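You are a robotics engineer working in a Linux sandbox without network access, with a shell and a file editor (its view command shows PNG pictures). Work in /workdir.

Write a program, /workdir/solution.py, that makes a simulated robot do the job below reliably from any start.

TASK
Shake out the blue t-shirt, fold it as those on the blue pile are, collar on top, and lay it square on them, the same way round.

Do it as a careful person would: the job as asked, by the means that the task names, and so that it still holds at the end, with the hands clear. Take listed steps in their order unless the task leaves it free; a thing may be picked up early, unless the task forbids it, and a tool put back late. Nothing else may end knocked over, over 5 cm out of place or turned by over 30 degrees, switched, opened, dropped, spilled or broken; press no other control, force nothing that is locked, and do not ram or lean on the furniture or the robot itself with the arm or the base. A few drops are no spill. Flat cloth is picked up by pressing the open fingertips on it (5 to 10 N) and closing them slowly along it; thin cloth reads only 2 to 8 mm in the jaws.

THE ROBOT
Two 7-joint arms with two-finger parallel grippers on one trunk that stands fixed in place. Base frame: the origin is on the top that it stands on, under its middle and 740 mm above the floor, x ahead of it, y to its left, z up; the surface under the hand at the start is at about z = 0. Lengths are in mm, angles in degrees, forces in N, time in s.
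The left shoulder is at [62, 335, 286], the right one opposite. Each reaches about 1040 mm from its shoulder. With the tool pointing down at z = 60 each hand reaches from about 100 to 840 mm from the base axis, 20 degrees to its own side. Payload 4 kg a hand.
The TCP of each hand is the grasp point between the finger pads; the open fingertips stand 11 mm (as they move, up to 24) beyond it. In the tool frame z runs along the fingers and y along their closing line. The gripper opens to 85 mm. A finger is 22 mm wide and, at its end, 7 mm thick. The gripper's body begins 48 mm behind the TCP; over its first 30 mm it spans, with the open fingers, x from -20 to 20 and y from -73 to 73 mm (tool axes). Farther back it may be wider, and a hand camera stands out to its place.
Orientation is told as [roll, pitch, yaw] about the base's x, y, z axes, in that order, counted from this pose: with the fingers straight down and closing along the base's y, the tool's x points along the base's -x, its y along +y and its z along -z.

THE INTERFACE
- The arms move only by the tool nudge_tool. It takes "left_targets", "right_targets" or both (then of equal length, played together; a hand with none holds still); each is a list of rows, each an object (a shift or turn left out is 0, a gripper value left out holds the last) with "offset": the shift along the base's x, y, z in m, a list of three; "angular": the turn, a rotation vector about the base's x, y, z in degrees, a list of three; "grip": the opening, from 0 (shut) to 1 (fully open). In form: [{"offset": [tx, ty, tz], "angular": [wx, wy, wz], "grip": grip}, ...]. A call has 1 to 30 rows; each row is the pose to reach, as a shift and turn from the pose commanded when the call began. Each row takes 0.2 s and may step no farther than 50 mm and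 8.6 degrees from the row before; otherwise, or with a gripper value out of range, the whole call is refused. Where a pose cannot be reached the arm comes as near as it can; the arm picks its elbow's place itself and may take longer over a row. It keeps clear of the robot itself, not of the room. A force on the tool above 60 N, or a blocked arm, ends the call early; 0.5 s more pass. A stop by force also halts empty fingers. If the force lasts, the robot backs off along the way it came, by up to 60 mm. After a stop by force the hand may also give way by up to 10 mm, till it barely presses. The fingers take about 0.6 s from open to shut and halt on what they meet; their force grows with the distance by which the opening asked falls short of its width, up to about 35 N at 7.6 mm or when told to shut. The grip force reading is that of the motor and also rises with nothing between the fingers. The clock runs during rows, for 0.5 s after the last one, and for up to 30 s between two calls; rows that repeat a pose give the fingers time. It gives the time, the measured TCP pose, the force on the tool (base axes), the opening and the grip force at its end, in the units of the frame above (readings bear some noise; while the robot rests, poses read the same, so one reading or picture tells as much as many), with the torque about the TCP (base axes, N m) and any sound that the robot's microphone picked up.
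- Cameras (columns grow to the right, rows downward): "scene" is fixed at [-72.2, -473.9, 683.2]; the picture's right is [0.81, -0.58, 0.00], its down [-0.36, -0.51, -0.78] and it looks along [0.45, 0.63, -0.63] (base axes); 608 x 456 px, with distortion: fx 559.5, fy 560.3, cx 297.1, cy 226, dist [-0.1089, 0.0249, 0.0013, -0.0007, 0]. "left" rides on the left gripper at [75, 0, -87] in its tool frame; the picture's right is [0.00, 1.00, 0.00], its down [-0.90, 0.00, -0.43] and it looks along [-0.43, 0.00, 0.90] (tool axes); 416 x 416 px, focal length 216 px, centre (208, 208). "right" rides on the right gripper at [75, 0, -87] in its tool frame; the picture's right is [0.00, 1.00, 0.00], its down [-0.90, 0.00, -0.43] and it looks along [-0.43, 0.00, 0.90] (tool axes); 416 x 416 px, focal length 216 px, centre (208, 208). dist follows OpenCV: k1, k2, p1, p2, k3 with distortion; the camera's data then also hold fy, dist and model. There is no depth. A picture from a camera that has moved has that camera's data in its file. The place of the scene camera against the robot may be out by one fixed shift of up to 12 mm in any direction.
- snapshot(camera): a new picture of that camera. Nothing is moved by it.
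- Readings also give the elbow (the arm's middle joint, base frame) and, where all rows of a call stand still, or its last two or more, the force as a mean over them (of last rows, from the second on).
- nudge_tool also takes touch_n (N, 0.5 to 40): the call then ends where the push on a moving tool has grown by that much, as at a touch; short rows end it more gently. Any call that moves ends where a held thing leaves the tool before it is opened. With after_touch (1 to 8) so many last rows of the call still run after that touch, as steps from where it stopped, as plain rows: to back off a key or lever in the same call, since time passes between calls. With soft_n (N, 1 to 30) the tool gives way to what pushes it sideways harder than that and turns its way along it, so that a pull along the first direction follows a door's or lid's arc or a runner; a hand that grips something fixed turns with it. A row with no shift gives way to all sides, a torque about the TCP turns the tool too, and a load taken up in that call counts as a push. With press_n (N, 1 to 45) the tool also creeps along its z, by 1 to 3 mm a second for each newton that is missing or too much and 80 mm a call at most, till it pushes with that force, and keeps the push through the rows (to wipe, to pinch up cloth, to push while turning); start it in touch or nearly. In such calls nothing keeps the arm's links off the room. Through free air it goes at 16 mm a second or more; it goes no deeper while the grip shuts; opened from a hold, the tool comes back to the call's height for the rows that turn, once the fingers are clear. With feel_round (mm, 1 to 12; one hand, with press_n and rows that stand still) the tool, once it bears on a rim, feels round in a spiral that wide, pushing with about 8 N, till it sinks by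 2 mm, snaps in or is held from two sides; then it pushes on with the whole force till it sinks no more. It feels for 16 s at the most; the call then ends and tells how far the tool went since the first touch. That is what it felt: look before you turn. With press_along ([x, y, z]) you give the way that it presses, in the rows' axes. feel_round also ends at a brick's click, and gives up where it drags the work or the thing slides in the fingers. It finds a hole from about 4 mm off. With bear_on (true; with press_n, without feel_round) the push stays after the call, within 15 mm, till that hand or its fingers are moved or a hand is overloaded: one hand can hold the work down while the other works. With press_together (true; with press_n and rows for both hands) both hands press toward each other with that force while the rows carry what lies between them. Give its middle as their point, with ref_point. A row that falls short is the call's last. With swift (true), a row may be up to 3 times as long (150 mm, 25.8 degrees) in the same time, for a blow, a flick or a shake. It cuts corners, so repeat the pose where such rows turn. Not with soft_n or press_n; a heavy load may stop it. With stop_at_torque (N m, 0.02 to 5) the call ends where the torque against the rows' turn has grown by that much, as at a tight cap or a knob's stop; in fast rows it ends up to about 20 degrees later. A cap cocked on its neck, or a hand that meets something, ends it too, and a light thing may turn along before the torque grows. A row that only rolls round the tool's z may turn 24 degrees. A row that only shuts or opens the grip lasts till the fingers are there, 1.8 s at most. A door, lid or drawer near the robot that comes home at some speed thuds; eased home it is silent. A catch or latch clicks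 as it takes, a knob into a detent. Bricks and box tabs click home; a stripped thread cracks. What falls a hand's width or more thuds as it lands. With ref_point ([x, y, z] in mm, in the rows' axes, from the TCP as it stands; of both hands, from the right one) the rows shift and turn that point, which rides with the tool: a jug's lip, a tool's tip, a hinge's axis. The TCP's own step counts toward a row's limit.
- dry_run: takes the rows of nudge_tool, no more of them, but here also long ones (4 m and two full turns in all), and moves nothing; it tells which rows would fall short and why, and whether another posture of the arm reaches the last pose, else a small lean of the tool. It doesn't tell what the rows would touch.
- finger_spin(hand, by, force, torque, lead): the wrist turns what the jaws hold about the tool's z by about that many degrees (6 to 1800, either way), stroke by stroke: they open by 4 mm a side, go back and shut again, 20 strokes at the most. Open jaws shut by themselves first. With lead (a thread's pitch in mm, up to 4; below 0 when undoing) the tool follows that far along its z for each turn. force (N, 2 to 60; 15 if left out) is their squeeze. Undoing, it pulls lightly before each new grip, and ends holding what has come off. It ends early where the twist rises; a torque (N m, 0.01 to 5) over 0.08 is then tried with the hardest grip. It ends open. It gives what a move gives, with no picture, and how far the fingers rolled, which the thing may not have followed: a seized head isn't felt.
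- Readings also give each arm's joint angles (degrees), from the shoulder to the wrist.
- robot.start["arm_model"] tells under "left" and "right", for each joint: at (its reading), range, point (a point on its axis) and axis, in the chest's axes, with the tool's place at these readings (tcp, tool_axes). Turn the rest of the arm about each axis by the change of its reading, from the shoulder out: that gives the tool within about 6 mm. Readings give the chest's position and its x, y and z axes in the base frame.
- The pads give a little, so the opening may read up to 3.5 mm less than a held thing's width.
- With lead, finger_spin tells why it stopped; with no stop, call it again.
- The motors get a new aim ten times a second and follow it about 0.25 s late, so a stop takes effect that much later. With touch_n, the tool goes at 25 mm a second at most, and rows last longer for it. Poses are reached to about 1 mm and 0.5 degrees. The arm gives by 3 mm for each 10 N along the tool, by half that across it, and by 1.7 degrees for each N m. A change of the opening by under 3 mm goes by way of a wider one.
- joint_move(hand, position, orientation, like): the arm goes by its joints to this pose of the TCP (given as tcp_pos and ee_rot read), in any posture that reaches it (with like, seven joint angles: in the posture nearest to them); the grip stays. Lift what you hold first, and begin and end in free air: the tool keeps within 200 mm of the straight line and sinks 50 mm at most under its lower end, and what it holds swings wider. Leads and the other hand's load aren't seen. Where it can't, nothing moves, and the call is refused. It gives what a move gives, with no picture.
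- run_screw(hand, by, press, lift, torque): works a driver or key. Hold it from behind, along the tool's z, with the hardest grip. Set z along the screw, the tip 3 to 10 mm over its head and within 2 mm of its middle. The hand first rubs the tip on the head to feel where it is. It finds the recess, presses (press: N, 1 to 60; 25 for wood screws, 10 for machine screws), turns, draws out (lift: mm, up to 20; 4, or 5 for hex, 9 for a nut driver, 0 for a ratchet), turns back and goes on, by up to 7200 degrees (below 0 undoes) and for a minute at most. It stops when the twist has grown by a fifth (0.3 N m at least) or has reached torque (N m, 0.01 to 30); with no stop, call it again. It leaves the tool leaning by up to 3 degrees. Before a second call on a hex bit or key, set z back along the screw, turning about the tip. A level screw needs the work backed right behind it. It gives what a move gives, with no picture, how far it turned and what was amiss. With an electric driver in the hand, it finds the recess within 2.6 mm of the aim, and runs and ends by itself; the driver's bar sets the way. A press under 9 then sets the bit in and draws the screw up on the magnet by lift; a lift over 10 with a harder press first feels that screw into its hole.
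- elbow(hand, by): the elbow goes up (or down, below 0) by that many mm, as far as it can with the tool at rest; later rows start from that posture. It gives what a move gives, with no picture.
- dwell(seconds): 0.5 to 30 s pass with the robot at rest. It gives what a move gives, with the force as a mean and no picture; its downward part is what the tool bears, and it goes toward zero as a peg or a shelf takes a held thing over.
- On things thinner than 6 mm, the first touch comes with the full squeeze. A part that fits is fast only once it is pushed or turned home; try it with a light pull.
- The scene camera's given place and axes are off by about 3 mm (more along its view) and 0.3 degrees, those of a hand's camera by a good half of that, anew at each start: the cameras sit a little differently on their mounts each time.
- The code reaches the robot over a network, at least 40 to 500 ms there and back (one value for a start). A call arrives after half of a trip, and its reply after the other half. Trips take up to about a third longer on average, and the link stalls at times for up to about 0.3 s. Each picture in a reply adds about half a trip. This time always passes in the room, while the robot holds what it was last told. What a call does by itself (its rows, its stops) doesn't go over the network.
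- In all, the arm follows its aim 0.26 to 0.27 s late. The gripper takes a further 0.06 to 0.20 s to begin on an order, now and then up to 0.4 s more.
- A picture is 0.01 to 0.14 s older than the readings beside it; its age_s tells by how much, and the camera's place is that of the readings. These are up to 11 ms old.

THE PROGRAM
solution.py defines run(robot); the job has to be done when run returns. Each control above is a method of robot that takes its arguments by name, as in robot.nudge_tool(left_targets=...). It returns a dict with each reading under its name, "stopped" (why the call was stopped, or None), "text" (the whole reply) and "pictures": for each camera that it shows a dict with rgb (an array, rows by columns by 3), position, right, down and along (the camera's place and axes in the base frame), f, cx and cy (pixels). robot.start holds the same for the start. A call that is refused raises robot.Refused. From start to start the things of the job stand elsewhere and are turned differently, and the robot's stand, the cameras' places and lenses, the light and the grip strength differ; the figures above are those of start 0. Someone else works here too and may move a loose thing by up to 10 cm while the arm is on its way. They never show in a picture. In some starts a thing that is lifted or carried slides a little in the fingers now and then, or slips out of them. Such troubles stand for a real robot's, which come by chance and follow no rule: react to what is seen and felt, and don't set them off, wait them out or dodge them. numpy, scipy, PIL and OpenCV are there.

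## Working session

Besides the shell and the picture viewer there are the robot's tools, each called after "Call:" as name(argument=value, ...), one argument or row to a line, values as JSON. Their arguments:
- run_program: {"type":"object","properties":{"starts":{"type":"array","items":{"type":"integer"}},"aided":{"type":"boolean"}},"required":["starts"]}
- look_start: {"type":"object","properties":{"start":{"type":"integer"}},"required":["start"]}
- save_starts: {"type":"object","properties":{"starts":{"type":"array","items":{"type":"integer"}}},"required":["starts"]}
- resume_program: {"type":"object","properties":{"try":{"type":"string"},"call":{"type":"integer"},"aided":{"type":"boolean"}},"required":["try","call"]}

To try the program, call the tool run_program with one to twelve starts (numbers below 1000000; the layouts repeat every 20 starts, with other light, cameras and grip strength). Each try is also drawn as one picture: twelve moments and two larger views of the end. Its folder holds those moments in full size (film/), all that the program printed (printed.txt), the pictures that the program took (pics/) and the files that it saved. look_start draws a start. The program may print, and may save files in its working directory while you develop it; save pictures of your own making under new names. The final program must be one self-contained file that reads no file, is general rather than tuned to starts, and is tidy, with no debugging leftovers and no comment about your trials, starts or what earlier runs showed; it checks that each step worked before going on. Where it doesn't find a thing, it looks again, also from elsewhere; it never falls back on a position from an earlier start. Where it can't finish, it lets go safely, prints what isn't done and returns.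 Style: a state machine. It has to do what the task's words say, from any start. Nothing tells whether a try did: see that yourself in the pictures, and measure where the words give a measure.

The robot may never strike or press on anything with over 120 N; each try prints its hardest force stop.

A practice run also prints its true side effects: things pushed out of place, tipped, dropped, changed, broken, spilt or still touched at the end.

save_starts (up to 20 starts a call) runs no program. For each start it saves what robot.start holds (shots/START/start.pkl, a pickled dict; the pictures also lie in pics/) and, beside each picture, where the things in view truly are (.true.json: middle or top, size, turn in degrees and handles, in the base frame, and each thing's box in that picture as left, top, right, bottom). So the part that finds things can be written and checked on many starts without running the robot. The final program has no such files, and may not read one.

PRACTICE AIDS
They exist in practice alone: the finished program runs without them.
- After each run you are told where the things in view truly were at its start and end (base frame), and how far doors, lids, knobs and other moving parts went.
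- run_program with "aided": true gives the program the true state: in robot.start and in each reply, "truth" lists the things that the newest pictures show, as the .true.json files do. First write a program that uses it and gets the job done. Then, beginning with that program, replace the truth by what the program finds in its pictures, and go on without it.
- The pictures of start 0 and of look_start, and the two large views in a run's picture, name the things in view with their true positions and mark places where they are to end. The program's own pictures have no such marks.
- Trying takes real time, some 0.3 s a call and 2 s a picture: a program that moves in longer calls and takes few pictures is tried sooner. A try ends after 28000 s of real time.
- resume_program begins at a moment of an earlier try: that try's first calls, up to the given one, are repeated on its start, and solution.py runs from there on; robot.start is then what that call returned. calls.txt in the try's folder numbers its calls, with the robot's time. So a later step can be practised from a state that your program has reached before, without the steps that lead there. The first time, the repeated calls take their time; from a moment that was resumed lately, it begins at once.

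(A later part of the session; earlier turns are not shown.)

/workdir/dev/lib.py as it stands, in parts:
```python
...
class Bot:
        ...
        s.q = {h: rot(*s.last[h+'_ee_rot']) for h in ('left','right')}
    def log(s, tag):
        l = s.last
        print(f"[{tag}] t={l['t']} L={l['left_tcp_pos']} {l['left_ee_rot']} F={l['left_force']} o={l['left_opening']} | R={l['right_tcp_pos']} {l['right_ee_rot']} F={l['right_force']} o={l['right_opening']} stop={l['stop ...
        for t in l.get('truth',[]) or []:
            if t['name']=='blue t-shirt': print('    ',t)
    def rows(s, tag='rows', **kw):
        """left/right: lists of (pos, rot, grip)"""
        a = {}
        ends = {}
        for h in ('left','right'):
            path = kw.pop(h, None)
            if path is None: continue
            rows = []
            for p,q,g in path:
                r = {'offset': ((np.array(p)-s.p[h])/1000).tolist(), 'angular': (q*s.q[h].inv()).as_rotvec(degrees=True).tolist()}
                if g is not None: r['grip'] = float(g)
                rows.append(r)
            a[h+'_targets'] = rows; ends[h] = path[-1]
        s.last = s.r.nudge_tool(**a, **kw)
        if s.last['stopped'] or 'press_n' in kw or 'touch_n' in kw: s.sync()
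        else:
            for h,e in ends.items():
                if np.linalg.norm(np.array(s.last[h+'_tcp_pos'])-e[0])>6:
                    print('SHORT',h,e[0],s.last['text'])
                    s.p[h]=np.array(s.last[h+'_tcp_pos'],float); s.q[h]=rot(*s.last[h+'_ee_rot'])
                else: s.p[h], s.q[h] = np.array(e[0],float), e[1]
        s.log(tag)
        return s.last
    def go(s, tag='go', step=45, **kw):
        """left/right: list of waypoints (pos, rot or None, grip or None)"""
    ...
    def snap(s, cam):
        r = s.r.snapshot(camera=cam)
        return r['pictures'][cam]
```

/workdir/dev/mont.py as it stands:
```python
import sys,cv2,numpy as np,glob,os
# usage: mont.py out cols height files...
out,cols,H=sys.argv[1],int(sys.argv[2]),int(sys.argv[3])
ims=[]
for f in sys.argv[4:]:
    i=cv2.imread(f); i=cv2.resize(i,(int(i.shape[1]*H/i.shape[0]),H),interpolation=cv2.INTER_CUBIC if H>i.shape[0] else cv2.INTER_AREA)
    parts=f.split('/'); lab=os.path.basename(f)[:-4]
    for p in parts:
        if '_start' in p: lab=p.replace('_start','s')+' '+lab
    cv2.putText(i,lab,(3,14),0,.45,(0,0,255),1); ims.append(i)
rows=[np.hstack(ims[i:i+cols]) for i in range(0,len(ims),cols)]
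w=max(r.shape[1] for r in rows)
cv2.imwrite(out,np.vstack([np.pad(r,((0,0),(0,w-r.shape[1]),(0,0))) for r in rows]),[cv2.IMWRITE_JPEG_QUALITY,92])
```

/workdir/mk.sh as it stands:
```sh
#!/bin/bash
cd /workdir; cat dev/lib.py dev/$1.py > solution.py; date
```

View /workdir/pics/a.jpg

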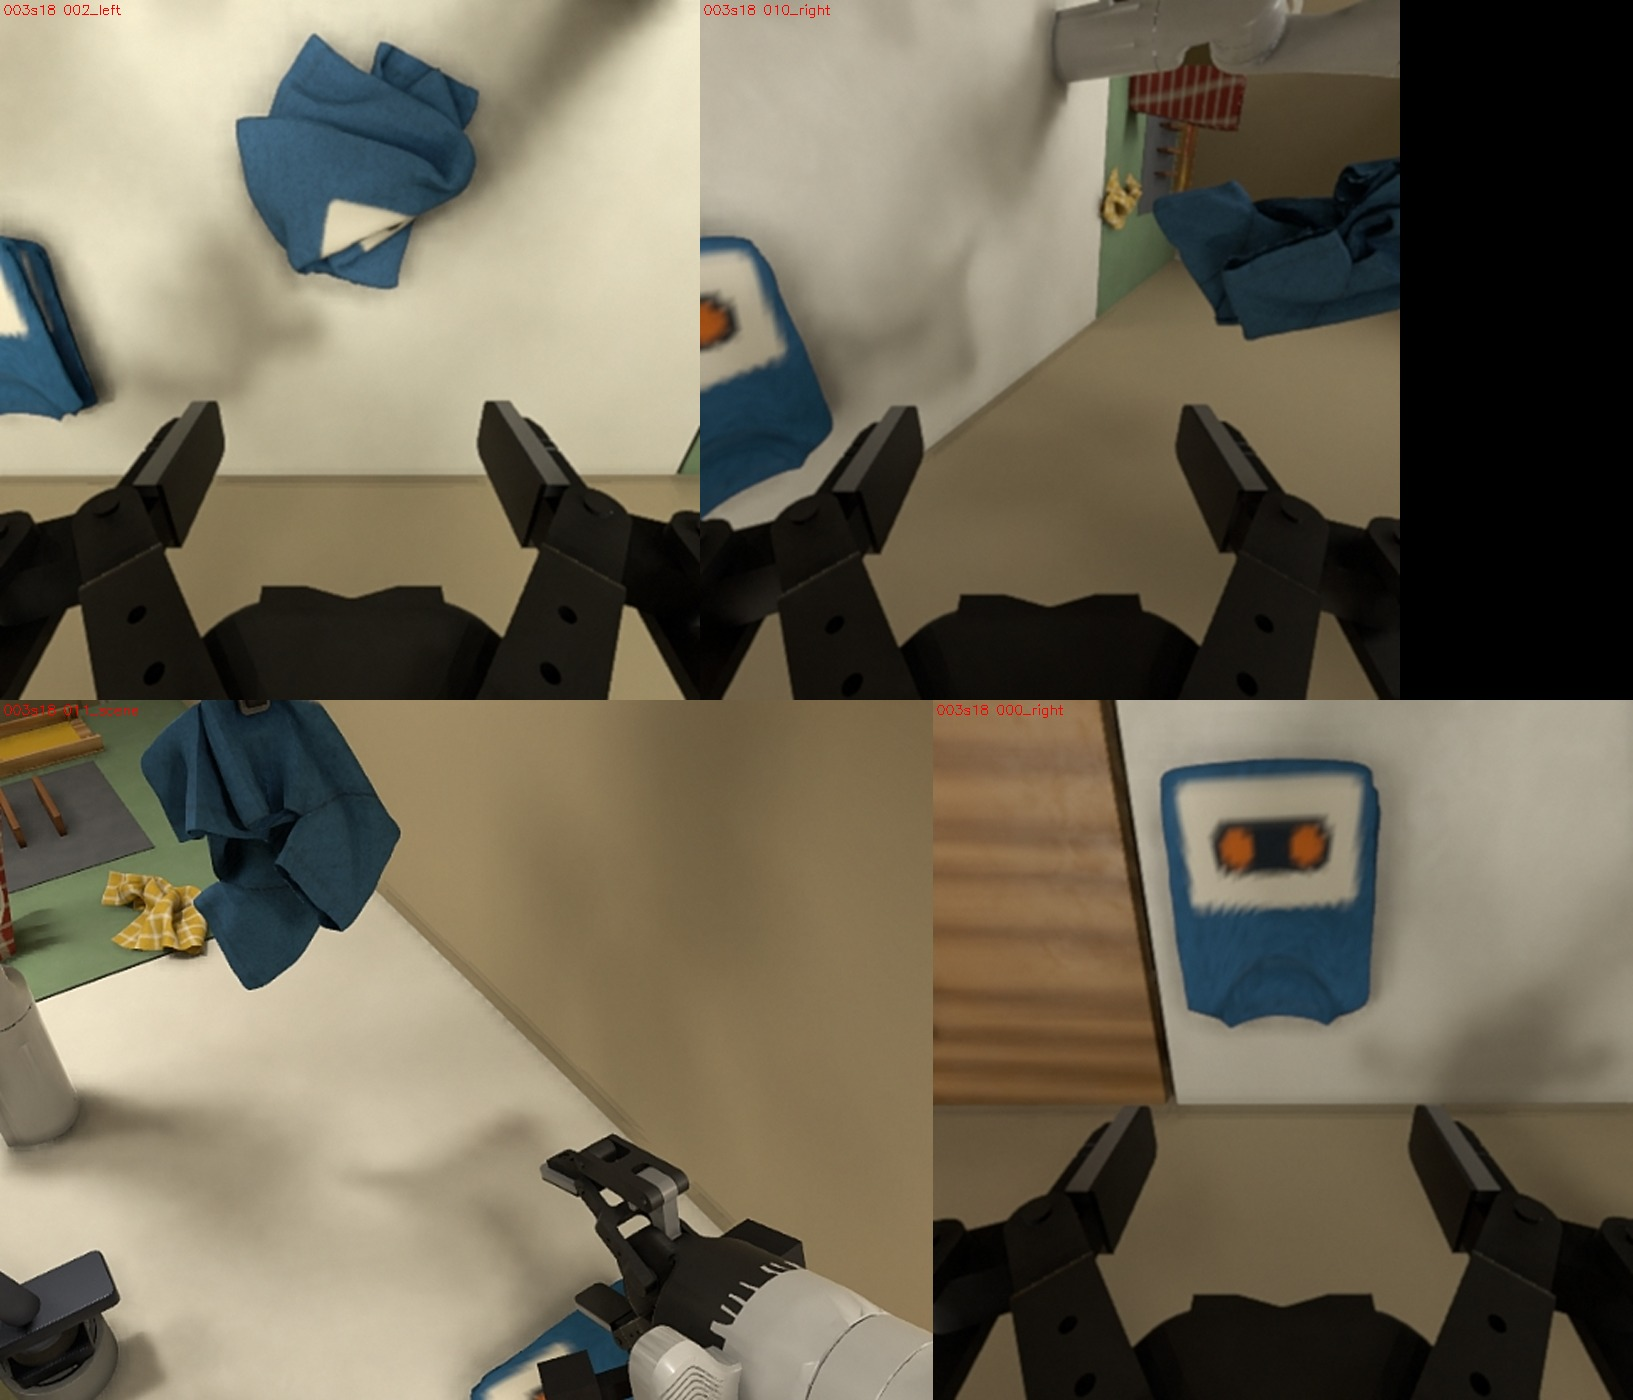

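```bash
cd /workdir; cat > dev/geo.py <<'E'
import json,pickle,numpy as np,cv2
def load(f):
    d=json.load(open(f[:-4]+'.json')); d={k:(np.array(v) if isinstance(v,list) else v) for k,v in d.items()}
    d['rgb']=cv2.imread(f)[:,:,::-1].copy(); return d
def proj(c,P):
    d=np.asarray(P,float)-c['position']; z=d@c['along']; x=d@c['right']/z; y=d@c['down']/z
    if 'dist' in c:
        k1,k2,p1,p2,k3=c['dist']; r2=x*x+y*y; g=1+k1*r2+k2*r2*r2
        bad=r2>1
        x,y=x*g+2*p1*x*y+p2*(r2+2*x*x),y*g+p1*(r2+2*y*y)+2*p2*x*y
        x=np.where(bad,9,x)
    x=np.where(z>0,x,9)
    return np.stack([c['cx']+c['f']*x,c['cy']+c.get('fy',c['f'])*y],-1)
def ortho(c,z=0,x0=700,x1=-200,y0=750,y1=-550,res=2):
    X,Y=np.meshgrid(np.arange(x0,x1,-res),np.arange(y0,y1,-res),indexing='ij')
    uv=proj(c,np.stack([X,Y,np.full(X.shape,z)],-1)).astype(np.float32)-0.5
    im=cv2.remap(c['rgb'],uv[...,0],uv[...,1],cv2.INTER_CUBIC)[:,:,::-1].copy()
    for x in range(int(np.ceil(x1/100))*100,x0,100):
        r=int((x0-x)/res); cv2.putText(im,str(x),(0,r),0,.4,(0,0,255),1)
        for y in range(int(np.ceil(y1/100))*100,y0,100):
            q=int((y0-y)/res); cv2.drawMarker(im,(q,r),(0,0,255),cv2.MARKER_CROSS,5)
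            cv2.putText(im,str(y),(q-10,10),0,.4,(0,0,255),1)
    return im
E
python3 - <<'E'
import sys; sys.path.insert(0,'dev')
from geo import *
ims=[ortho(load(f'shots/{s}/pics/000_scene.png')) for s in (9,11,13,5)]
cv2.imwrite('pics/a.jpg',np.vstack([np.hstack(ims[:2]),np.hstack(ims[2:])]))
cv2.imwrite('pics/b.jpg',np.hstack([ortho(load('shots/8/pics/000_right.png'),42,560,260,-180,-460,.5),ortho(load('shots/2/pics/000_scene.png'),42,560,260,-130,-410,.5)]))
E
```

```text
(no output)
```

View /workdir/pics/a.jpg

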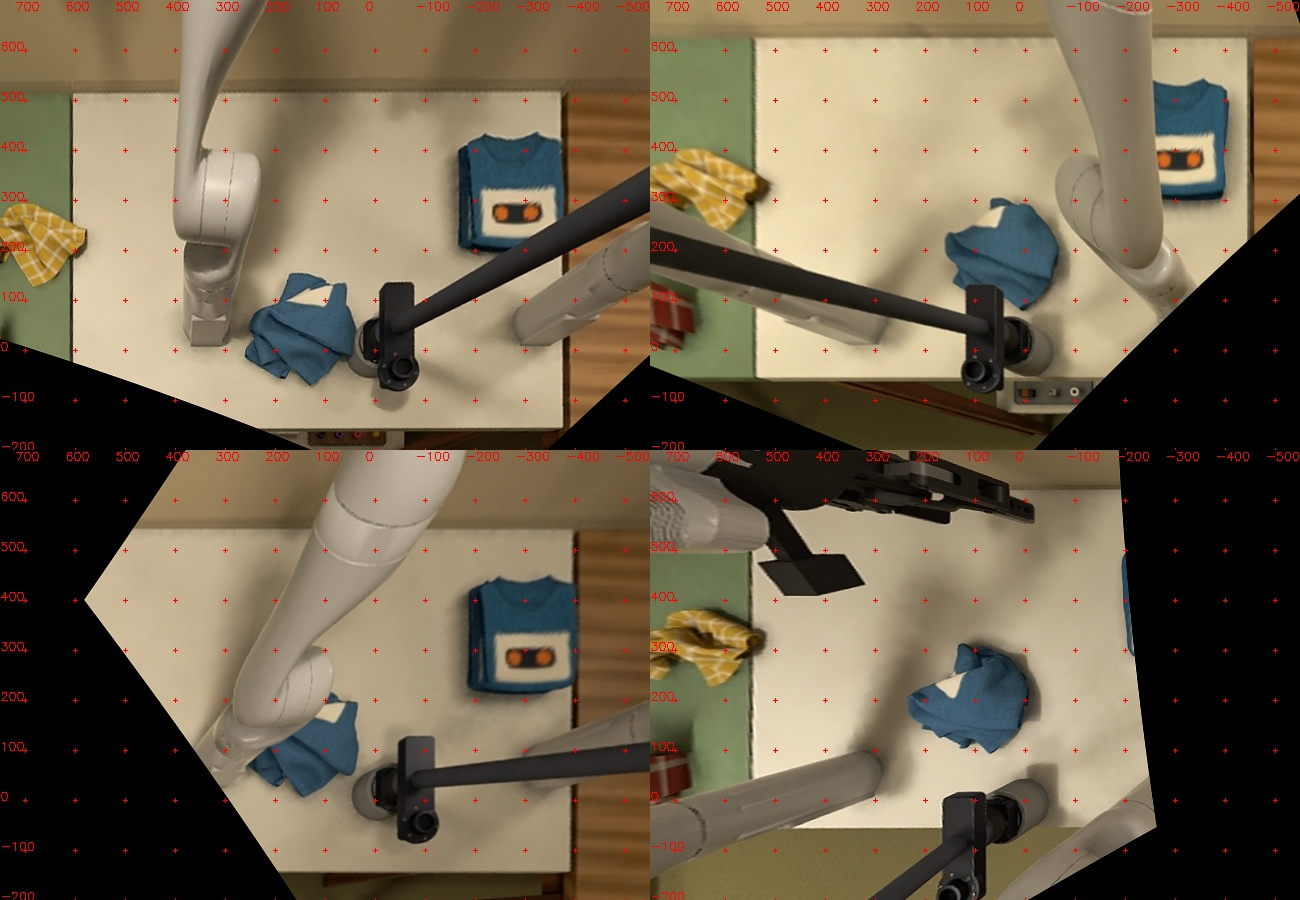

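View /workdir/pics/b.jpg

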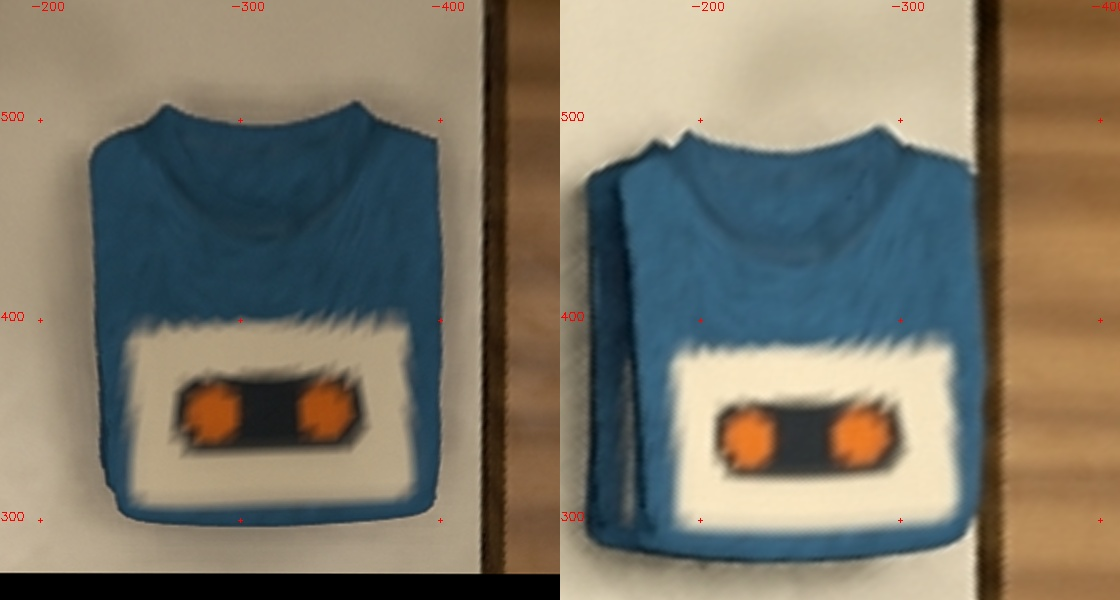

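```bash
cd /workdir; cat > dev/kin.py <<'E'
import pickle,numpy as np
from scipy.spatial.transform import Rotation as Rot
M=pickle.load(open('/workdir/shots/0/start.pkl','rb'))['arm_model']
HOME=np.diag([-1.,1,-1]); CH=np.array([0,0,285.8])
def rot(r=0,p=0,y=0): return Rot.from_euler('xyz',[r,p,y],degrees=True)
def rod(a,t):
    K=np.array([[0,-a[2],a[1]],[a[2],0,-a[0]],[-a[1],a[0],0]]); return np.eye(3)+np.sin(t)*K+(1-np.cos(t))*K@K
def fk(h,q):
    m=M[h]; R=np.eye(3); t=np.zeros(3); P=[];A=[]
    for i in range(7):
        p=R@m['point'][i]+t; a=R@m['axis'][i]; a/=np.linalg.norm(a); P.append(p+CH);A.append(a)
        D=rod(a,np.radians(q[i]-m['at'][i])); R=D@R; t=D@(t-p)+p
    return R@m['tcp']+t+CH, R@np.array(m['tool_axes']).T, np.array(P),np.array(A)
def ik(h,p,r,q0=None,it=80,pref=0.03):
    m=M[h]; q=np.array(m['at'] if q0 is None else q0,float); lo,hi=np.array(m['range']).T
    Rt=r.as_matrix()@HOME
    for _ in range(it):
        x,R,P,A=fk(h,q)
        e=np.r_[(p-x)/300,Rot.from_matrix(Rt@R.T).as_rotvec()]
        J=np.vstack([np.cross(A,x-P).T/300,A.T])
        n=np.linalg.norm(e); e=e*min(1,.3/max(n,1e-9))
        w=np.ones(7)
        for k in range(3):
            Jw=J*w; Ji=Jw.T@np.linalg.inv(Jw@Jw.T+1e-4*np.eye(6))
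            u=(q-(lo+hi)/2)/((hi-lo)/2)
            g=-pref*u**7*w
            dq=np.degrees(w*(Ji@e+(np.eye(7)-Ji@Jw)@g))
            b=((q+dq>hi)|(q+dq<lo))&(w>0)
            if not b.any(): break
            w[b]=0
        q=np.clip(q+dq,lo,hi)
        if n<2e-3 and _>15: break
    return q,n,P
def pointing(z,cam):
    """rotation with tool z along z and camera side toward cam"""
    z=np.array(z,float); z/=np.linalg.norm(z); x=np.array(cam,float); x-=z*(x@z); x/=np.linalg.norm(x)
    return Rot.from_matrix(np.c_[x,np.cross(z,x),z]@HOME)
def path(h,poses,q=None,n=6):
    q=np.array(M[h]['at'] if q is None else q); out=[]
    for p,r in poses:
        x,R,_,_=fk(h,q); r0=Rot.from_matrix(R@HOME); d=(r*r0.inv()).as_rotvec(); worst=0
        for k in range(1,n+1):
            q,e,P=ik(h,x+(np.array(p)-x)*k/n,Rot.from_rotvec(d*k/n)*r0,q,40); worst=max(worst,e)
        out.append((q,worst,P))
    return out
E
python3 - <<'E'
import sys; sys.path.insert(0,'dev')
from kin import *
np.set_printoptions(precision=0,suppress=True,linewidth=150)
print('vertical reach at z=20, left: j4 / fail')
for x in range(500,0,-50):
    row=''
    for y in range(550,-301,-50):
        q,e,P=path('left',[([400,200,100],rot()),([x,y,20],rot())],n=3)[-1]
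        row+=f'{q[3]:4.0f}' if e<.01 else '   .'
    print(x,row)
def t(h,poses):
    for (p,r),(q,e,P) in zip(poses,path(h,poses)): print(h,p,q,round(e,3),'elbow',P[3],'wrist',P[5])
    print()
for tilt in (45,60,75,90):
  a=np.radians(tilt)
  for c in ([-1,0,0],[0,0,1]):
    print(tilt,c)
    t('left',[([330,50,z],pointing([0,-np.sin(a),-np.cos(a)],c)) for z in (500,700,780)])
E
```

```text
vertical reach at z=20, left: j4 / fail
500   96 100 104 106 107 107 106 103 100  95  90  83  76  66  55  40  14   .
450  105 110 113 116 117 117 115 113 109 105  99  92  85  76  65  53  35   .
400  114 119 122 125 126 126 125 122 118 113 107 100  93  84  74  62  47  25
350  121 127 131 134 135 135 134 130 126 121 115 107 100  91  81  69  56  38
300  128 134 139 143 145 144 142 139 134 128 121 114 105  96  87  76  63  47
250  135 142   .   .   .   .   .   . 141 134 127 119 110 101  91  80  68  53
200  140   .   .   .   .   .   .   .   . 139 131 123 114 105  95  84  72  57
150    .   .   .   .   .   .   .   .   . 144 135 126 117 108  97  86  74  60
100    .   .   .   .   .   .   .   .   .   . 137 128 119 109  99  88  76  62
50    .   .   .   .   .   .   .   .   .   . 138 128 119 109  99  88  76  62
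45 [-1, 0, 0]
left [330, 50, 500] [  3.  -5.  -8.  92. -45.  84. 170.] 0.0 elbow [ 23. 337. 705.] wrist [330. 269. 719.]
left [330, 50, 700] [  6.   7.  -9.  40. -46. 111. 139.] 0.0 elbow [109. 330. 704.] wrist [330. 269. 919.]
left [330, 50, 780] [  1.  16. -34.  15. -34. 117. 123.] 0.094 elbow [171. 335. 692.] wrist [314. 282. 966.]

45 [0, 0, 1]
left [330, 50, 500] [  5.  -5.  -7.  92. -45.  84.  80.] 0.0 elbow [ 24. 339. 705.] wrist [330. 269. 719.]
left [330, 50, 700] [  7.   7.  -8.  40. -46. 111.  49.] 0.0 elbow [109. 330. 704.] wrist [330. 269. 919.]
left [330, 50, 780] [  1.  16. -33.  15. -34. 117.  33.] 0.094 elbow [170. 335. 692.] wrist [314. 282. 966.]

60 [-1, 0, 0]
left [330, 50, 500] [ 91. -24.  61. 106. -36.  59. 165.] 0.0 elbow [ 71. 496. 672.] wrist [330. 318. 655.]
left [330, 50, 700] [109. -22.  63.  64. -23.  83. 134.] 0.0 elbow [118. 469. 679.] wrist [330. 318. 855.]
left [330, 50, 780] [137. -20.  81.  36. -16.  98. 123.] 0.0 elbow [167. 415. 684.] wrist [330. 318. 935.]

60 [0, 0, 1]
left [330, 50, 500] [ -4.  -5.  -6. 105. -61.  84.  97.] 0.0 elbow [ 20. 333. 705.] wrist [330. 318. 655.]
left [330, 50, 700] [ -1.  -1.  -4.  63. -62. 102.  64.] 0.0 elbow [ 53. 335. 707.] wrist [330. 318. 855.]
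left [330, 50, 780] [ -3.   8.  -8.  34. -65. 109.  46.] 0.0 elbow [119. 338. 702.] wrist [330. 318. 935.]

75 [-1, 0, 0]
left [330, 50, 500] [106. -45.  63. 117. -29.  37. 164.] 0.0 elbow [150. 607. 590.] wrist [330. 349. 580.]
left [330, 50, 700] [111. -37.  51.  82. -15.  59. 132.] 0.0 elbow [155. 560. 626.] wrist [330. 349. 780.]
left [330, 50, 780] [118. -32.  54.  63. -12.  71. 124.] 0.0 elbow [170. 516. 647.] wrist [330. 349. 860.]

75 [0, 0, 1]
left [330, 50, 500] [-12.  -2.  -7. 116. -75.  88. 114.] 0.0 elbow [ 42. 332. 706.] wrist [330. 349. 580.]
left [330, 50, 700] [ -9.  -5.  -4.  81. -77.  98.  78.] 0.0 elbow [ 25. 330. 705.] wrist [330. 349. 780.]
left [330, 50, 780] [ -7.  -0.  -2.  61. -79. 101.  62.] 0.0 elbow [ 56. 335. 707.] wrist [330. 349. 860.]

90 [-1, 0, 0]
left [330, 50, 500] [  3. -13. -17. 110. -74.  60. 168.] 0.582 elbow [-38. 341. 695.] wrist [255. 234. 658.]
left [330, 50, 700] [ 87. -27.  59.  98. -64.  61. 173.] 0.0 elbow [ 59. 515. 664.] wrist [330. 360. 700.]
left [330, 50, 780] [102. -32.  55.  82. -42.  55. 149.] 0.0 elbow [114. 543. 645.] wrist [330. 360. 780.]

90 [0, 0, 1]
left [330, 50, 500] [-19.   5. -13. 126. -85.  94. 131.] 0.0 elbow [ 92. 347. 705.] wrist [330. 359. 500.]
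left [330, 50, 700] [-18.  -6. -10.  96. -91.  98.  91.] 0.0 elbow [ 18. 322. 704.] wrist [330. 359. 700.]
left [330, 50, 780] [-14.  -4.  -7.  81. -92.  97.  76.] 0.0 elbow [ 26. 327. 705.] wrist [330. 359. 780.]
```

```bash
cd /workdir; python3 - <<'E'
import re
s=open('dev/lib.py').read()
a=s.index("    def log(s, tag):"); b=s.index("    def rows(s")
s=s[:a]+'''    def log(s, tag):
        l = s.last; now=time.time(); dt=now-getattr(s,'w',now); s.w=now; s.n+=1
        f=lambda v:' '.join(f'{a:.0f}' for a in v)
        o=f"{s.n} [{tag}] t={l['t']} w={dt:.0f}"
        for h in ('left','right'):
            o+=f" | {h[0].upper()} {f(l[h+'_tcp_pos'])} r {f(l[h+'_ee_rot'])} F {f(l[h+'_force'])} o={l[h+'_opening']} q {f(l[h+'_joint angles'])}"
        with open('log.txt','a') as fh: fh.write(o+(' STOP '+l['stopped'][:90] if l['stopped'] else '')+''.join('\\n   !! '+x for x in l['text'].split('\\n') if 'reach' in x or 'sound' in x or 'heard' in x or 'slip' in x)+'\\n')
'''+s[b:]
s=s.replace("print('SHORT',h,e[0],s.last['text'])","pass")
s=s.replace("        r = s.r.snapshot(camera=cam)\n","        r = s.r.snapshot(camera=cam); s.n+=1\n")
s+='''
def note(*a):
    with open('log.txt','a') as fh: print(*a,file=fh)
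SIDE={'left':1,'right':-1}
def other(h): return 'right' if h=='left' else 'left'
def lean(h,tilt,yaw=90):
    return Rot.from_euler('x',-SIDE[h]*tilt,degrees=True)*rot(0,0,SIDE[h]*yaw)
RES=2.0; X0,Y0=680,720; NX,NY=400,640
GX,GY=np.meshgrid(X0-RES*np.arange(NX),Y0-RES*np.arange(NY),indexing='ij')
def project(c,P):
    d=np.asarray(P,float)-c['position']; z=np.maximum(d@c['along'],1e-3)
    return np.stack([c['cx']+c['f']*(d@c['right'])/z-.5,c['cy']+c['f']*(d@c['down'])/z-.5],-1).astype(np.float32)
def blue(rgb):
    f=cv2.GaussianBlur(rgb.astype(np.float32),(0,0),.7); r,g,b=f[...,0],f[...,1],f[...,2]
    return (b-r)/(b+r+12)
FREE=np.zeros((416,416),np.uint8); cv2.fillPoly(FREE,[np.array([[0,0],[415,0],[415,228],[275,228],[275,335],[140,335],[140,228],[0,228]])],1)
def ortho(c,z=6):
    uv=project(c,np.stack([GX,GY,np.full(GX.shape,z)],-1))
    im=cv2.remap(c['rgb'],uv[...,0],uv[...,1],cv2.INTER_LINEAR)
    ok=cv2.remap(FREE,uv[...,0],uv[...,1],cv2.INTER_NEAREST)>0
    return im,ok
def toxy(rc): rc=np.asarray(rc,float); return np.stack([X0-RES*rc[...,1],Y0-RES*rc[...,0]],-1)
def topx(p): return int(round((Y0-p[1])/RES)),int(round((X0-p[0])/RES))
def shirt_mask(im,ok,ymin=-165):
    m=((blue(im)>.2)&ok&(GY>ymin)).astype(np.uint8)
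    m=cv2.morphologyEx(m,cv2.MORPH_OPEN,np.ones((3,3)))
    cs,_=cv2.findContours(m,cv2.RETR_EXTERNAL,cv2.CHAIN_APPROX_NONE)
    c=max(cs,key=cv2.contourArea); m[:]=0; cv2.drawContours(m,[c],0,1,-1)
    return m,toxy(c[:,0])
def corners(pts,m,span=12,most=125):
    a=np.roll(pts,span,0)-pts; b=np.roll(pts,-span,0)-pts
    a/=np.linalg.norm(a,axis=1,keepdims=True)+1e-9; b/=np.linalg.norm(b,axis=1,keepdims=True)+1e-9
    ang=np.degrees(np.arccos(np.clip((a*b).sum(1),-1,1))); out=[]
    for i in np.argsort(ang):
        if ang[i]>most: break
        d=a[i]+b[i]; d/=np.linalg.norm(d)
        if m[topx(pts[i]+8*d)[::-1]] and all(np.linalg.norm(pts[i]-o[0])>25 for o in out): out.append((pts[i],d,ang[i]))
    return out
def yaw_for(h,closing):
    y=np.degrees(np.arctan2(closing[1],closing[0]))-90
    return SIDE[h]*((SIDE[h]*y+35)%180-35)
def pinch(b,h,xy,closing,width=.6,z=0,press=6):
    q=rot(0,0,yaw_for(h,closing))
    b.go('over',**{h:[([*xy,z+110],q,width),([*xy,z+32],q,width)]})
    p=b.p[h]
    b.rows('pinch',**{h:[(p,q,g) for g in np.r_[width,width,np.linspace(width,0,6)]]},press_n=press)
def shake(b,hands,amp,n=3):
    P={}
    for h in hands:
        p,q=b.p[h],b.q[h]; a=np.array(amp,float)
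        P[h]=[(p+a*k,q,None) for k in [1,0]*n+[0]]
    b.rows('shake',**P,swift=True)
def save(name,im,marks=()):
    im=im[:,:,::-1].copy()
    for i,p in enumerate(marks): cv2.circle(im,topx(p),4,(0,0,255),1); cv2.putText(im,str(i),topx(p),0,.5,(0,255,255),1)
    cv2.imwrite(name+'.png',im)
'''
open('dev/lib.py','w').write(s)
E
cat > dev/e2.py <<'E'
def run(robot):
    b = Bot(robot); note(time.time())
    k={447:0,447.2:1,432.7:2}.get(robot.start['left_tcp_pos'][0],0)
    b.go('look',left=([300,100,380], rot(0,8,0)), right=([350,-350,300],lean('right',0)))
    im,ok=ortho(b.snap('left')); m,pts=shirt_mask(im,ok); C=corners(pts,m); save('o0',im,[c[0] for c in C]); note(C)
    c0=pts.mean(0); want=[[-.5,-1],[-1,-.2],[1,.4]][k]
    p,d,a=max(C,key=lambda c:(c[0]-c0)@want)
    h='left'
    pinch(b,h,p+20*d,[-d[1],d[0]])
    for it in range(2):
        o=other(h); s=SIDE[h]
        yl=50 if h=='left' else 200
        b.go('lift',**{h:[([*b.p[h][:2],200],None),([330,100,450],lean(h,30)),([330,yl,680],lean(h,60))],o:[(None,None,1),([330,-s*330,300],lean(o,40)),([330,-s*330+yl/2,330],lean(o,90))]})
        shake(b,[h],[0,0,-80],2)
        b.snap(o); b.snap('scene')
        b.go('drag',**{h:[([330,yl,560],lean(h,45)),([330,yl+s*350,200],lean(h,0))],o:[([330,yl-s*250,330],lean(o,30)),([380,yl-s*20,350],rot(0,0,0))]})
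        im,ok=ortho(b.snap(o)); m,pts=shirt_mask(im,ok); C=corners(pts,m); note(C)
        p,d,a=max(C,key=lambda c:np.linalg.norm(c[0]-b.p[h][:2]) if s*(b.p[h][1]-c[0][1])>0 else 0)
        save(f'o{it+1}',im,[p]+[c[0] for c in C])
        pinch(b,o,p+20*d,[-d[1],d[0]])
        if it==0: b.go('open',**{h:([330,yl+s*350,200],None,1)})
        h=o
    b.go('up',left=[([*b.p['left'][:2],200],None),([330,330,420],lean('left',0))],right=[(None,None),([330,-130,420],lean('right',0))])
    b.snap('scene')
    note(time.time())
E
./mk.sh e2
```

```text
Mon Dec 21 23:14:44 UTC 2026
```

Call:
run_program(
  starts=[18,5,17],
  aided=true,
)

```text
start 18: the program crashed; ended at 26 s after 12 calls; force stops 0; side effects: child tee is still touched; picture: runs/004_start18/film.png
truly, at the start (base frame, mm): blue t-shirt middle [252.0, 90.0, 22.0]; folded blue t-shirt middle [405.0, -315.0, 31.0], turned -89.0 degrees; folded blue t-shirt middle [415.0, -310.0, 10.0], turned -91.0 degrees
truly, at the end (base frame, mm): blue t-shirt middle [335.0, 403.0, 72.0]; yellow napkin middle [320.0, 648.0, 14.0]
Traceback (most recent call last):
  File "solution.py", line 144, in run
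    pinch(b,o,p+20*d,[-d[1],d[0]])
    ~~~~~^^^^^^^^^^^^^^^^^^^^^^^^^
  File "solution.py", line 114, in pinch
    b.rows('pinch',**{h:[(p,q,g) for g in np.r_[width,width,np.linspace(width,0,6)]]},press_n=press)
    ~~~~~~^^^^^^^^^^^^^^^^^^^^^^^^^^^^^^^^^^^^^^^^^^^^^^^^^^^^^^^^^^^^^^^^^^^^^^^^^^^^^^^^^^^^^^^^^^
  File "solution.py", line 34, in rows
    s.last = s.r.nudge_tool(**a, **kw)
             ~~~~~~~~~~~~~~^^^^^^^^^^^
Refused: row 1 steps farther than a row can; nothing moved

start 5: the program ran to its end; ended at 59 s after 23 calls; force stops 0; side effects: child tee is still touched; picture: runs/004_start5/film.png
truly, at the start (base frame, mm): blue t-shirt middle [216.0, 73.0, 22.0]; folded blue t-shirt middle [405.0, -315.0, 31.0], turned -89.0 degrees; folded blue t-shirt middle [415.0, -310.0, 10.0], turned -91.0 degrees
truly, at the end (base frame, mm): blue t-shirt middle [331.0, -58.0, 257.0]; folded blue t-shirt middle [405.0, -315.0, 31.0], turned -89.0 degrees

start 17: the program ran to its end; ended at 65 s after 23 calls; force stops 0; side effects: child tee is still touched; picture: runs/004_start17/film.png
truly, at the start (base frame, mm): blue t-shirt middle [215.0, 70.0, 22.0]; folded blue t-shirt middle [405.0, -265.0, 31.0], turned -89.0 degrees; folded blue t-shirt middle [415.0, -260.0, 10.0], turned -91.0 degrees
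truly, at the end (base frame, mm): blue t-shirt middle [334.0, 98.0, 291.0]; folded blue t-shirt middle [405.0, -265.0, 31.0], turned -89.0 degrees; folded blue t-shirt middle [415.0, -260.0, 10.0], turned -91.0 degrees
```

```bash
cd /workdir/runs; ls; cat */log.txt
```

```text
002_start1
003_start18
004_start17
004_start18
004_start5
1797894906.5287228
1 [look] t=3.0 w=0 | L 300 99 379 r 0 8 -0 F -0 0 -0 o=85.2 q 8 10 -38 85 0 93 135 | R 350 -350 301 r -0 0 -90 F 0 0 0 o=85.1 q -40 -0 -36 108 -0 72 95
[(array([262., 124.]), array([ 0.80438978, -0.59410191]), np.float64(53.97262661816195)), (array([166., -26.]), array([0.67710949, 0.73588229]), np.float64(94.76364169032898)), (array([150., 178.]), array([ 0.44888152, -0.89359129]), np.float64(98.58362147943173)), (array([316., 110.]), array([-0.85670524, -0.5158063 ]), np.float64(98.97262661416698)), (array([112.,  40.]), array([0.98337476, 0.18158767]), np.float64(105.94539589980997)), (array([118., 104.]), array([0.97486513, 0.22279581]), np.float64(109.01367438695058)), (array([208., 180.]), array([-0.20106587, -0.97957772]), np.float64(119.93151183783405)), (array([296.,  16.]), array([-0.82806723,  0.56062881]), np.float64(121.3286928650563))]
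3 [over] t=6.5 w=7 | L 299 100 33 r 0 0 31 F -0 0 1 o=51.2 q 30 35 -17 127 27 22 79 | R 351 -349 300 r -0 0 -90 F 1 0 -0 o=85.1 q -40 0 -36 108 -0 72 95
4 [pinch] t=10.0 w=35 | L 300 100 27 r -0 0 31 F 0 -2 5 o=6.2 q 31 35 -16 128 28 20 78 | R 351 -349 300 r -0 0 -90 F 0 -1 0 o=85.1 q -40 0 -36 108 -0 72 95
5 [lift] t=14.9 w=54 | L 330 51 678 r 0 60 90 F 0 0 -1 o=5.9 q -10 -2 -11 68 -62 101 68 | R 329 -306 329 r 177 90 87 F 1 -0 -0 o=85.1 q -65 42 -26 116 -43 96 151
6 [shake] t=17.2 w=24 | L 333 52 679 r 0 60 90 F -1 -0 -1 o=5.2 q -9 -1 -10 68 -62 101 68 | R 329 -306 329 r 146 90 56 F -1 0 -0 o=85.1 q -65 42 -26 116 -43 96 151
9 [drag] t=23.6 w=74 | L 329 400 197 r 0 -0 90 F 0 -1 0 o=5.2 q -16 5 -1 124 0 51 104 | R 378 30 349 r 0 -0 0 F -2 0 0 o=85.1 q 20 32 -54 68 25 92 112
[(array([408., 346.]), array([-0.57965003, -0.81486554]), np.float64(51.92721812964476)), (array([284., 384.]), array([ 0.48120916, -0.87660581]), np.float64(85.60129464535684)), (array([222., 218.]), array([0.95229551, 0.30517743]), np.float64(107.59242456079565)), (array([378., 150.]), array([-0.64763728,  0.76194878]), np.float64(108.79988515705432))]
11 [over] t=27.2 w=30 | L 329 399 197 r 0 -0 90 F -1 -1 0 o=5.2 q -16 5 -1 124 0 51 104 | R 363 164 33 r -0 -0 -50 F -0 0 -0 o=51.2 q 43 58 -31 75 32 56 50
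12 [pinch] t=31.1 w=36 | L 329 399 197 r 0 -0 90 F 0 -1 -1 o=5.2 q -16 5 -1 124 0 51 104 | R 364 166 26 r 0 -0 -50 F -0 -0 7 o=3.7 q 43 58 -31 75 32 55 50
13 [open] t=32.9 w=22 | L 330 400 200 r 0 -0 90 F 0 0 -1 o=84.8 q -16 5 -1 124 0 52 105 | R 364 166 26 r 0 -0 -50 F -1 -0 6 o=3.7 q 43 58 -31 75 32 55 50
14 [lift] t=37.5 w=47 | L 331 433 330 r 12 90 103 F -0 -0 -1 o=84.8 q -64 46 -11 96 -38 116 151 | R 329 198 676 r -0 60 -90 F 0 0 -1 o=3.1 q 16 17 -46 51 -20 66 34
15 [shake] t=40.0 w=18 | L 331 432 330 r 25 90 116 F 0 0 -0 o=84.8 q -64 46 -10 96 -38 116 151 | R 330 197 675 r -0 60 -90 F 1 0 -0 o=3.1 q 16 17 -46 52 -20 66 35
18 [drag] t=46.5 w=50 | L 380 221 351 r -0 -0 0 F -0 0 -0 o=84.8 q -23 7 -47 94 5 82 156 | R 328 -153 196 r -0 0 -90 F 0 0 -0 o=3.1 q 4 13 -35 117 9 53 46
[(array([454.,  50.]), array([-0.56788602,  0.8231072 ]), np.float64(50.28124063211458)), (array([230., 182.]), array([ 0.78820544, -0.61541221]), np.float64(104.03624346675065)), (array([ 412., -164.]), array([-0.61541221,  0.78820544]), np.float64(104.03624346675065)), (array([238.,  94.]), array([0.73549832, 0.67752655]), np.float64(104.22596389755165)), (array([ 270., -142.]), array([0.83205029, 0.5547002 ]), np.float64(112.6198649461275)), (array([440., 154.]), array([-0.94236776, -0.33457884]), np.float64(112.83365417613821)), (array([436., -68.]), array([-0.95062903, -0.31032956]), np.float64(115.76932762233525))]
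20 [over] t=52.4 w=40 | L 246 171 33 r -0 -0 142 F 0 1 0 o=51.1 q 33 30 -9 143 31 9 -35 | R 328 -152 196 r -0 0 -90 F 1 0 0 o=3.1 q 4 13 -35 117 9 53 46
21 [pinch] t=61.1 w=71 | L 246 170 26 r -0 -0 142 F 0 1 6 o=4.3 q 35 31 -7 143 32 7 -35 | R 328 -152 196 r -0 0 -90 F 0 -0 -0 o=3.1 q 4 13 -35 117 9 53 46
22 [up] t=64.5 w=32 | L 330 330 418 r 0 0 90 F 0 0 -2 o=4.3 q 43 -9 36 93 5 95 83 | R 331 -130 421 r 0 0 -90 F 1 0 -0 o=3.1 q 3 5 -36 81 3 94 51
1797895452.3502777
1797894906.0178401
1 [look] t=3.0 w=0 | L 300 99 381 r 0 8 0 F 0 0 -0 o=85.1 q 9 10 -37 85 0 93 135 | R 350 -350 301 r -0 -0 -90 F 0 -0 -0 o=85.3 q -86 10 -91 107 10 73 82
[(array([296., 144.]), array([ 0.8231072 , -0.56788602]), np.float64(50.28124063211458)), (array([182., 196.]), array([ 0.44888152, -0.89359129]), np.float64(98.58362147943173)), (array([348., 134.]), array([-0.76301998, -0.6463749 ]), np.float64(99.46232220723526)), (array([206.,  -8.]), array([0.6463749 , 0.76301998]), np.float64(99.46232220723526)), (array([146.,  58.]), array([0.98871313, 0.14982108]), np.float64(102.25400991364148)), (array([150., 120.]), array([0.96032262, 0.27889151]), np.float64(102.37215524952003)), (array([332.,  36.]), array([-0.85065081,  0.52573111]), np.float64(116.56505117481669)), (array([242., 200.]), array([-0.24150671, -0.97039915]), np.float64(123.97654403326104))]
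3 [over] t=5.9 w=9 | L 218 8 31 r 0 0 50 F -0 1 1 o=50.9 q 62 35 -2 123 2 22 64 | R 350 -350 301 r -0 -0 -90 F 0 -0 -0 o=85.3 q -86 10 -90 107 10 73 82
4 [pinch] t=9.7 w=42 | L 219 7 28 r 0 -0 50 F 0 0 5 o=5.2 q 63 35 -1 123 3 22 64 | R 350 -350 301 r -0 -0 -90 F 1 1 -0 o=85.3 q -86 10 -90 107 10 73 82
5 [lift] t=14.0 w=47 | L 333 52 680 r 0 60 90 F 0 -1 -1 o=4.8 q 32 -3 28 69 -60 99 67 | R 330 -305 329 r -61 90 -151 F -1 -0 0 o=85.3 q -90 77 -83 116 -14 67 103
6 [shake] t=16.0 w=19 | L 332 48 678 r 0 60 90 F 0 0 -0 o=4.8 q 31 -3 26 70 -59 98 68 | R 330 -306 329 r -17 90 -107 F -1 0 -0 o=85.3 q -90 77 -83 116 -14 67 103
9 [drag] t=21.8 w=65 | L 332 398 196 r -0 1 90 F -0 -0 -0 o=4.8 q 18 5 36 125 -5 51 111 | R 380 31 348 r 0 0 -0 F -1 -1 0 o=85.3 q 15 38 -68 68 34 96 105
[(array([396., 444.]), array([-0.51256405, -0.858649  ]), np.float64(73.09072819099572)), (array([426., 404.]), array([-0.99060688, -0.13674067]), np.float64(94.29738666361388)), (array([308., 254.]), array([0.11089907, 0.99383167]), np.float64(97.28166880698895)), (array([248., 344.]), array([0.90062315, 0.43460089]), np.float64(100.40771131162919)), (array([276., 288.]), array([0.99731232, 0.07326754]), np.float64(111.08375458072315)), (array([256., 386.]), array([ 0.78346326, -0.6214381 ]), np.float64(122.08218715320845))]
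11 [over] t=25.6 w=39 | L 336 407 193 r 1 2 92 F 1 2 4 o=4.8 q 15 8 37 123 -8 53 115 | R 327 273 154 r 3 10 -96 F -1 1 -1 o=51.5 q 51 52 -35 62 32 64 0 STOP stopped in row 13 (right hand): the arm was blocked (hand on the other arm); the commanded
   !! right hand out of reach, approached as far as the arm can: row 12 (row 12: the arm would meet the other arm; short by 9.0 mm and 2.0 degrees)
1797894906.2485437
1 [look] t=2.9 w=0 | L 300 100 379 r 0 8 0 F 0 -1 1 o=85.4 q 7 10 -38 85 0 93 134 | R 349 -350 300 r 0 -0 -90 F 0 -1 0 o=85.3 q -61 0 -56 108 0 72 95
[(array([262., 124.]), array([ 0.73245329, -0.68081729]), np.float64(48.945186232929494)), (array([154., 184.]), array([ 0.38268343, -0.92387953]), np.float64(98.13010235352739)), (array([318., 106.]), array([-0.85670524, -0.5158063 ]), np.float64(98.97262661416698)), (array([160., -26.]), array([0.6463749 , 0.76301998]), np.float64(99.46232220723526)), (array([106.,  48.]), array([0.99703909, 0.07689635]), np.float64(103.79948539509924)), (array([116., 110.]), array([0.98195639, 0.18910752]), np.float64(105.0684881582768)), (array([290.,   8.]), array([-0.78346326,  0.6214381 ]), np.float64(122.08218715320845)), (array([216., 182.]), array([-0.33010638, -0.94394374]), np.float64(122.52489028493156))]
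3 [over] t=6.1 w=6 | L 127 48 31 r 0 0 4 F 0 -1 0 o=51.3 q 61 33 -21 135 39 18 59 | R 350 -350 300 r -0 -0 -90 F -1 0 -0 o=85.3 q -61 0 -56 108 0 72 95
4 [pinch] t=10.2 w=39 | L 127 48 27 r 0 0 4 F 0 0 6 o=6.6 q 62 34 -20 135 40 17 59 | R 350 -350 300 r 0 -0 -90 F 0 1 0 o=85.3 q -61 0 -56 108 0 72 95
5 [lift] t=15.3 w=49 | L 329 50 678 r -0 60 90 F 0 -1 0 o=5.9 q -8 -2 -9 68 -62 100 68 | R 331 -305 331 r 177 90 88 F -1 1 -1 o=85.3 q -78 50 -47 116 -38 86 139
6 [shake] t=17.5 w=17 | L 329 48 682 r -0 60 90 F 0 -0 -1 o=5.9 q -6 -2 -8 68 -62 100 68 | R 331 -305 330 r -167 90 103 F 0 1 0 o=85.3 q -78 50 -47 116 -38 86 139
9 [drag] t=23.0 w=54 | L 329 400 199 r -0 0 90 F 0 -1 -0 o=5.9 q -14 4 1 124 -0 51 105 | R 380 30 350 r 0 0 0 F -0 -0 0 o=85.3 q 17 36 -63 67 31 94 108
[(array([398., 438.]), array([-0.72645372, -0.68721539]), np.float64(56.309932477205145)), (array([394., 192.]), array([-0.73588229,  0.67710949]), np.float64(94.76364169032898)), (array([300., 402.]), array([ 0.8749672, -0.4841822]), np.float64(103.15754273894918)), (array([328., 182.]), array([0.22279581, 0.97486513]), np.float64(109.01367438695058))]
11 [over] t=27.3 w=48 | L 330 399 199 r -0 0 90 F 1 1 -0 o=5.9 q -14 4 1 124 -0 51 105 | R 330 203 32 r -0 0 -103 F 0 1 1 o=51.3 q 50 58 -27 71 27 57 -3
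12 [pinch] t=30.9 w=46 | L 330 399 199 r -0 0 90 F 0 -0 1 o=5.9 q -14 4 1 124 -0 51 105 | R 332 204 29 r 0 0 -103 F 1 0 6 o=7.6 q 50 58 -26 71 27 57 -3
13 [open] t=32.3 w=23 | L 331 400 200 r -0 0 90 F 0 -0 -0 o=85.2 q -14 4 1 124 -0 51 105 | R 332 204 29 r 0 0 -103 F 0 -1 6 o=7.6 q 50 58 -26 71 27 57 -3
14 [lift] t=36.7 w=53 | L 330 431 330 r -61 90 29 F -0 -1 -1 o=85.2 q -63 46 -10 97 -38 116 152 | R 329 197 676 r -0 60 -90 F 1 0 -1 o=7.3 q 13 18 -54 51 -14 65 32
15 [shake] t=39.1 w=23 | L 330 431 330 r -53 90 37 F 0 -1 0 o=85.2 q -63 46 -10 97 -38 116 152 | R 328 199 677 r -0 60 -90 F -0 0 -1 o=7.3 q 14 18 -53 51 -14 65 32
18 [drag] t=44.5 w=51 | L 380 220 351 r 0 -0 -0 F -0 -1 -0 o=85.2 q -23 6 -46 94 5 81 156 | R 327 -153 197 r -0 -0 -90 F -0 0 0 o=7.3 q -1 14 -41 117 12 53 44
[(array([288., 102.]), array([ 0.50949357, -0.86047447]), np.float64(81.86989764653362)), (array([404., 110.]), array([-0.6141064 , -0.78922325]), np.float64(94.69868051691036)), (array([ 410., -164.]), array([-0.6463749 ,  0.76301998]), np.float64(99.46232220723526)), (array([ 286., -146.]), array([0.85438405, 0.51964209]), np.float64(107.85622325583793))]
20 [over] t=47.4 w=25 | L 393 94 32 r 0 0 52 F -1 -1 0 o=51.2 q 28 39 -11 113 14 29 80 | R 326 -152 198 r -0 -0 -90 F 0 -0 -1 o=7.3 q -0 14 -41 117 12 53 43
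21 [pinch] t=55.5 w=72 | L 393 94 27 r -0 -0 52 F -1 0 6 o=4.4 q 28 39 -10 114 14 28 79 | R 326 -152 198 r -0 -0 -90 F 0 0 0 o=7.3 q -0 14 -41 117 12 53 43
22 [up] t=59.1 w=47 | L 327 334 421 r -0 1 90 F -0 -0 -0 o=0.0 q -2 -6 -0 92 -1 95 92 | R 332 -130 418 r 0 0 -90 F -0 0 -0 o=7.3 q -2 5 -42 82 4 94 50 STOP stopped in row 12 (left hand): the held thing left the tool; the commanded pose is now the
1797895465.1941998
```

```bash
cd /workdir; ls runs/004_start17/pics; for s in 17 5; do python3 dev/mont.py pics/s$s.jpg 3 440 $(ls runs/004_start$s/pics/*.png | grep -v 000_ | tail -n +2) runs/004_start$s/o[12].png; done;  python3 dev/mont.py pics/s18.jpg 3 440 $(ls runs/004_start18/pics/*.png | grep -v 000_ | tail -n +2) runs/004_start18/o[01].png
```

```text
000_left.json
000_left.png
000_right.json
000_right.png
000_scene.json
000_scene.png
002_left.json
002_left.png
009_right.json
009_right.png
010_scene.json
010_scene.png
013_right.json
013_right.png
021_left.json
021_left.png
022_scene.json
022_scene.png
025_left.json
025_left.png
031_scene.json
031_scene.png
```

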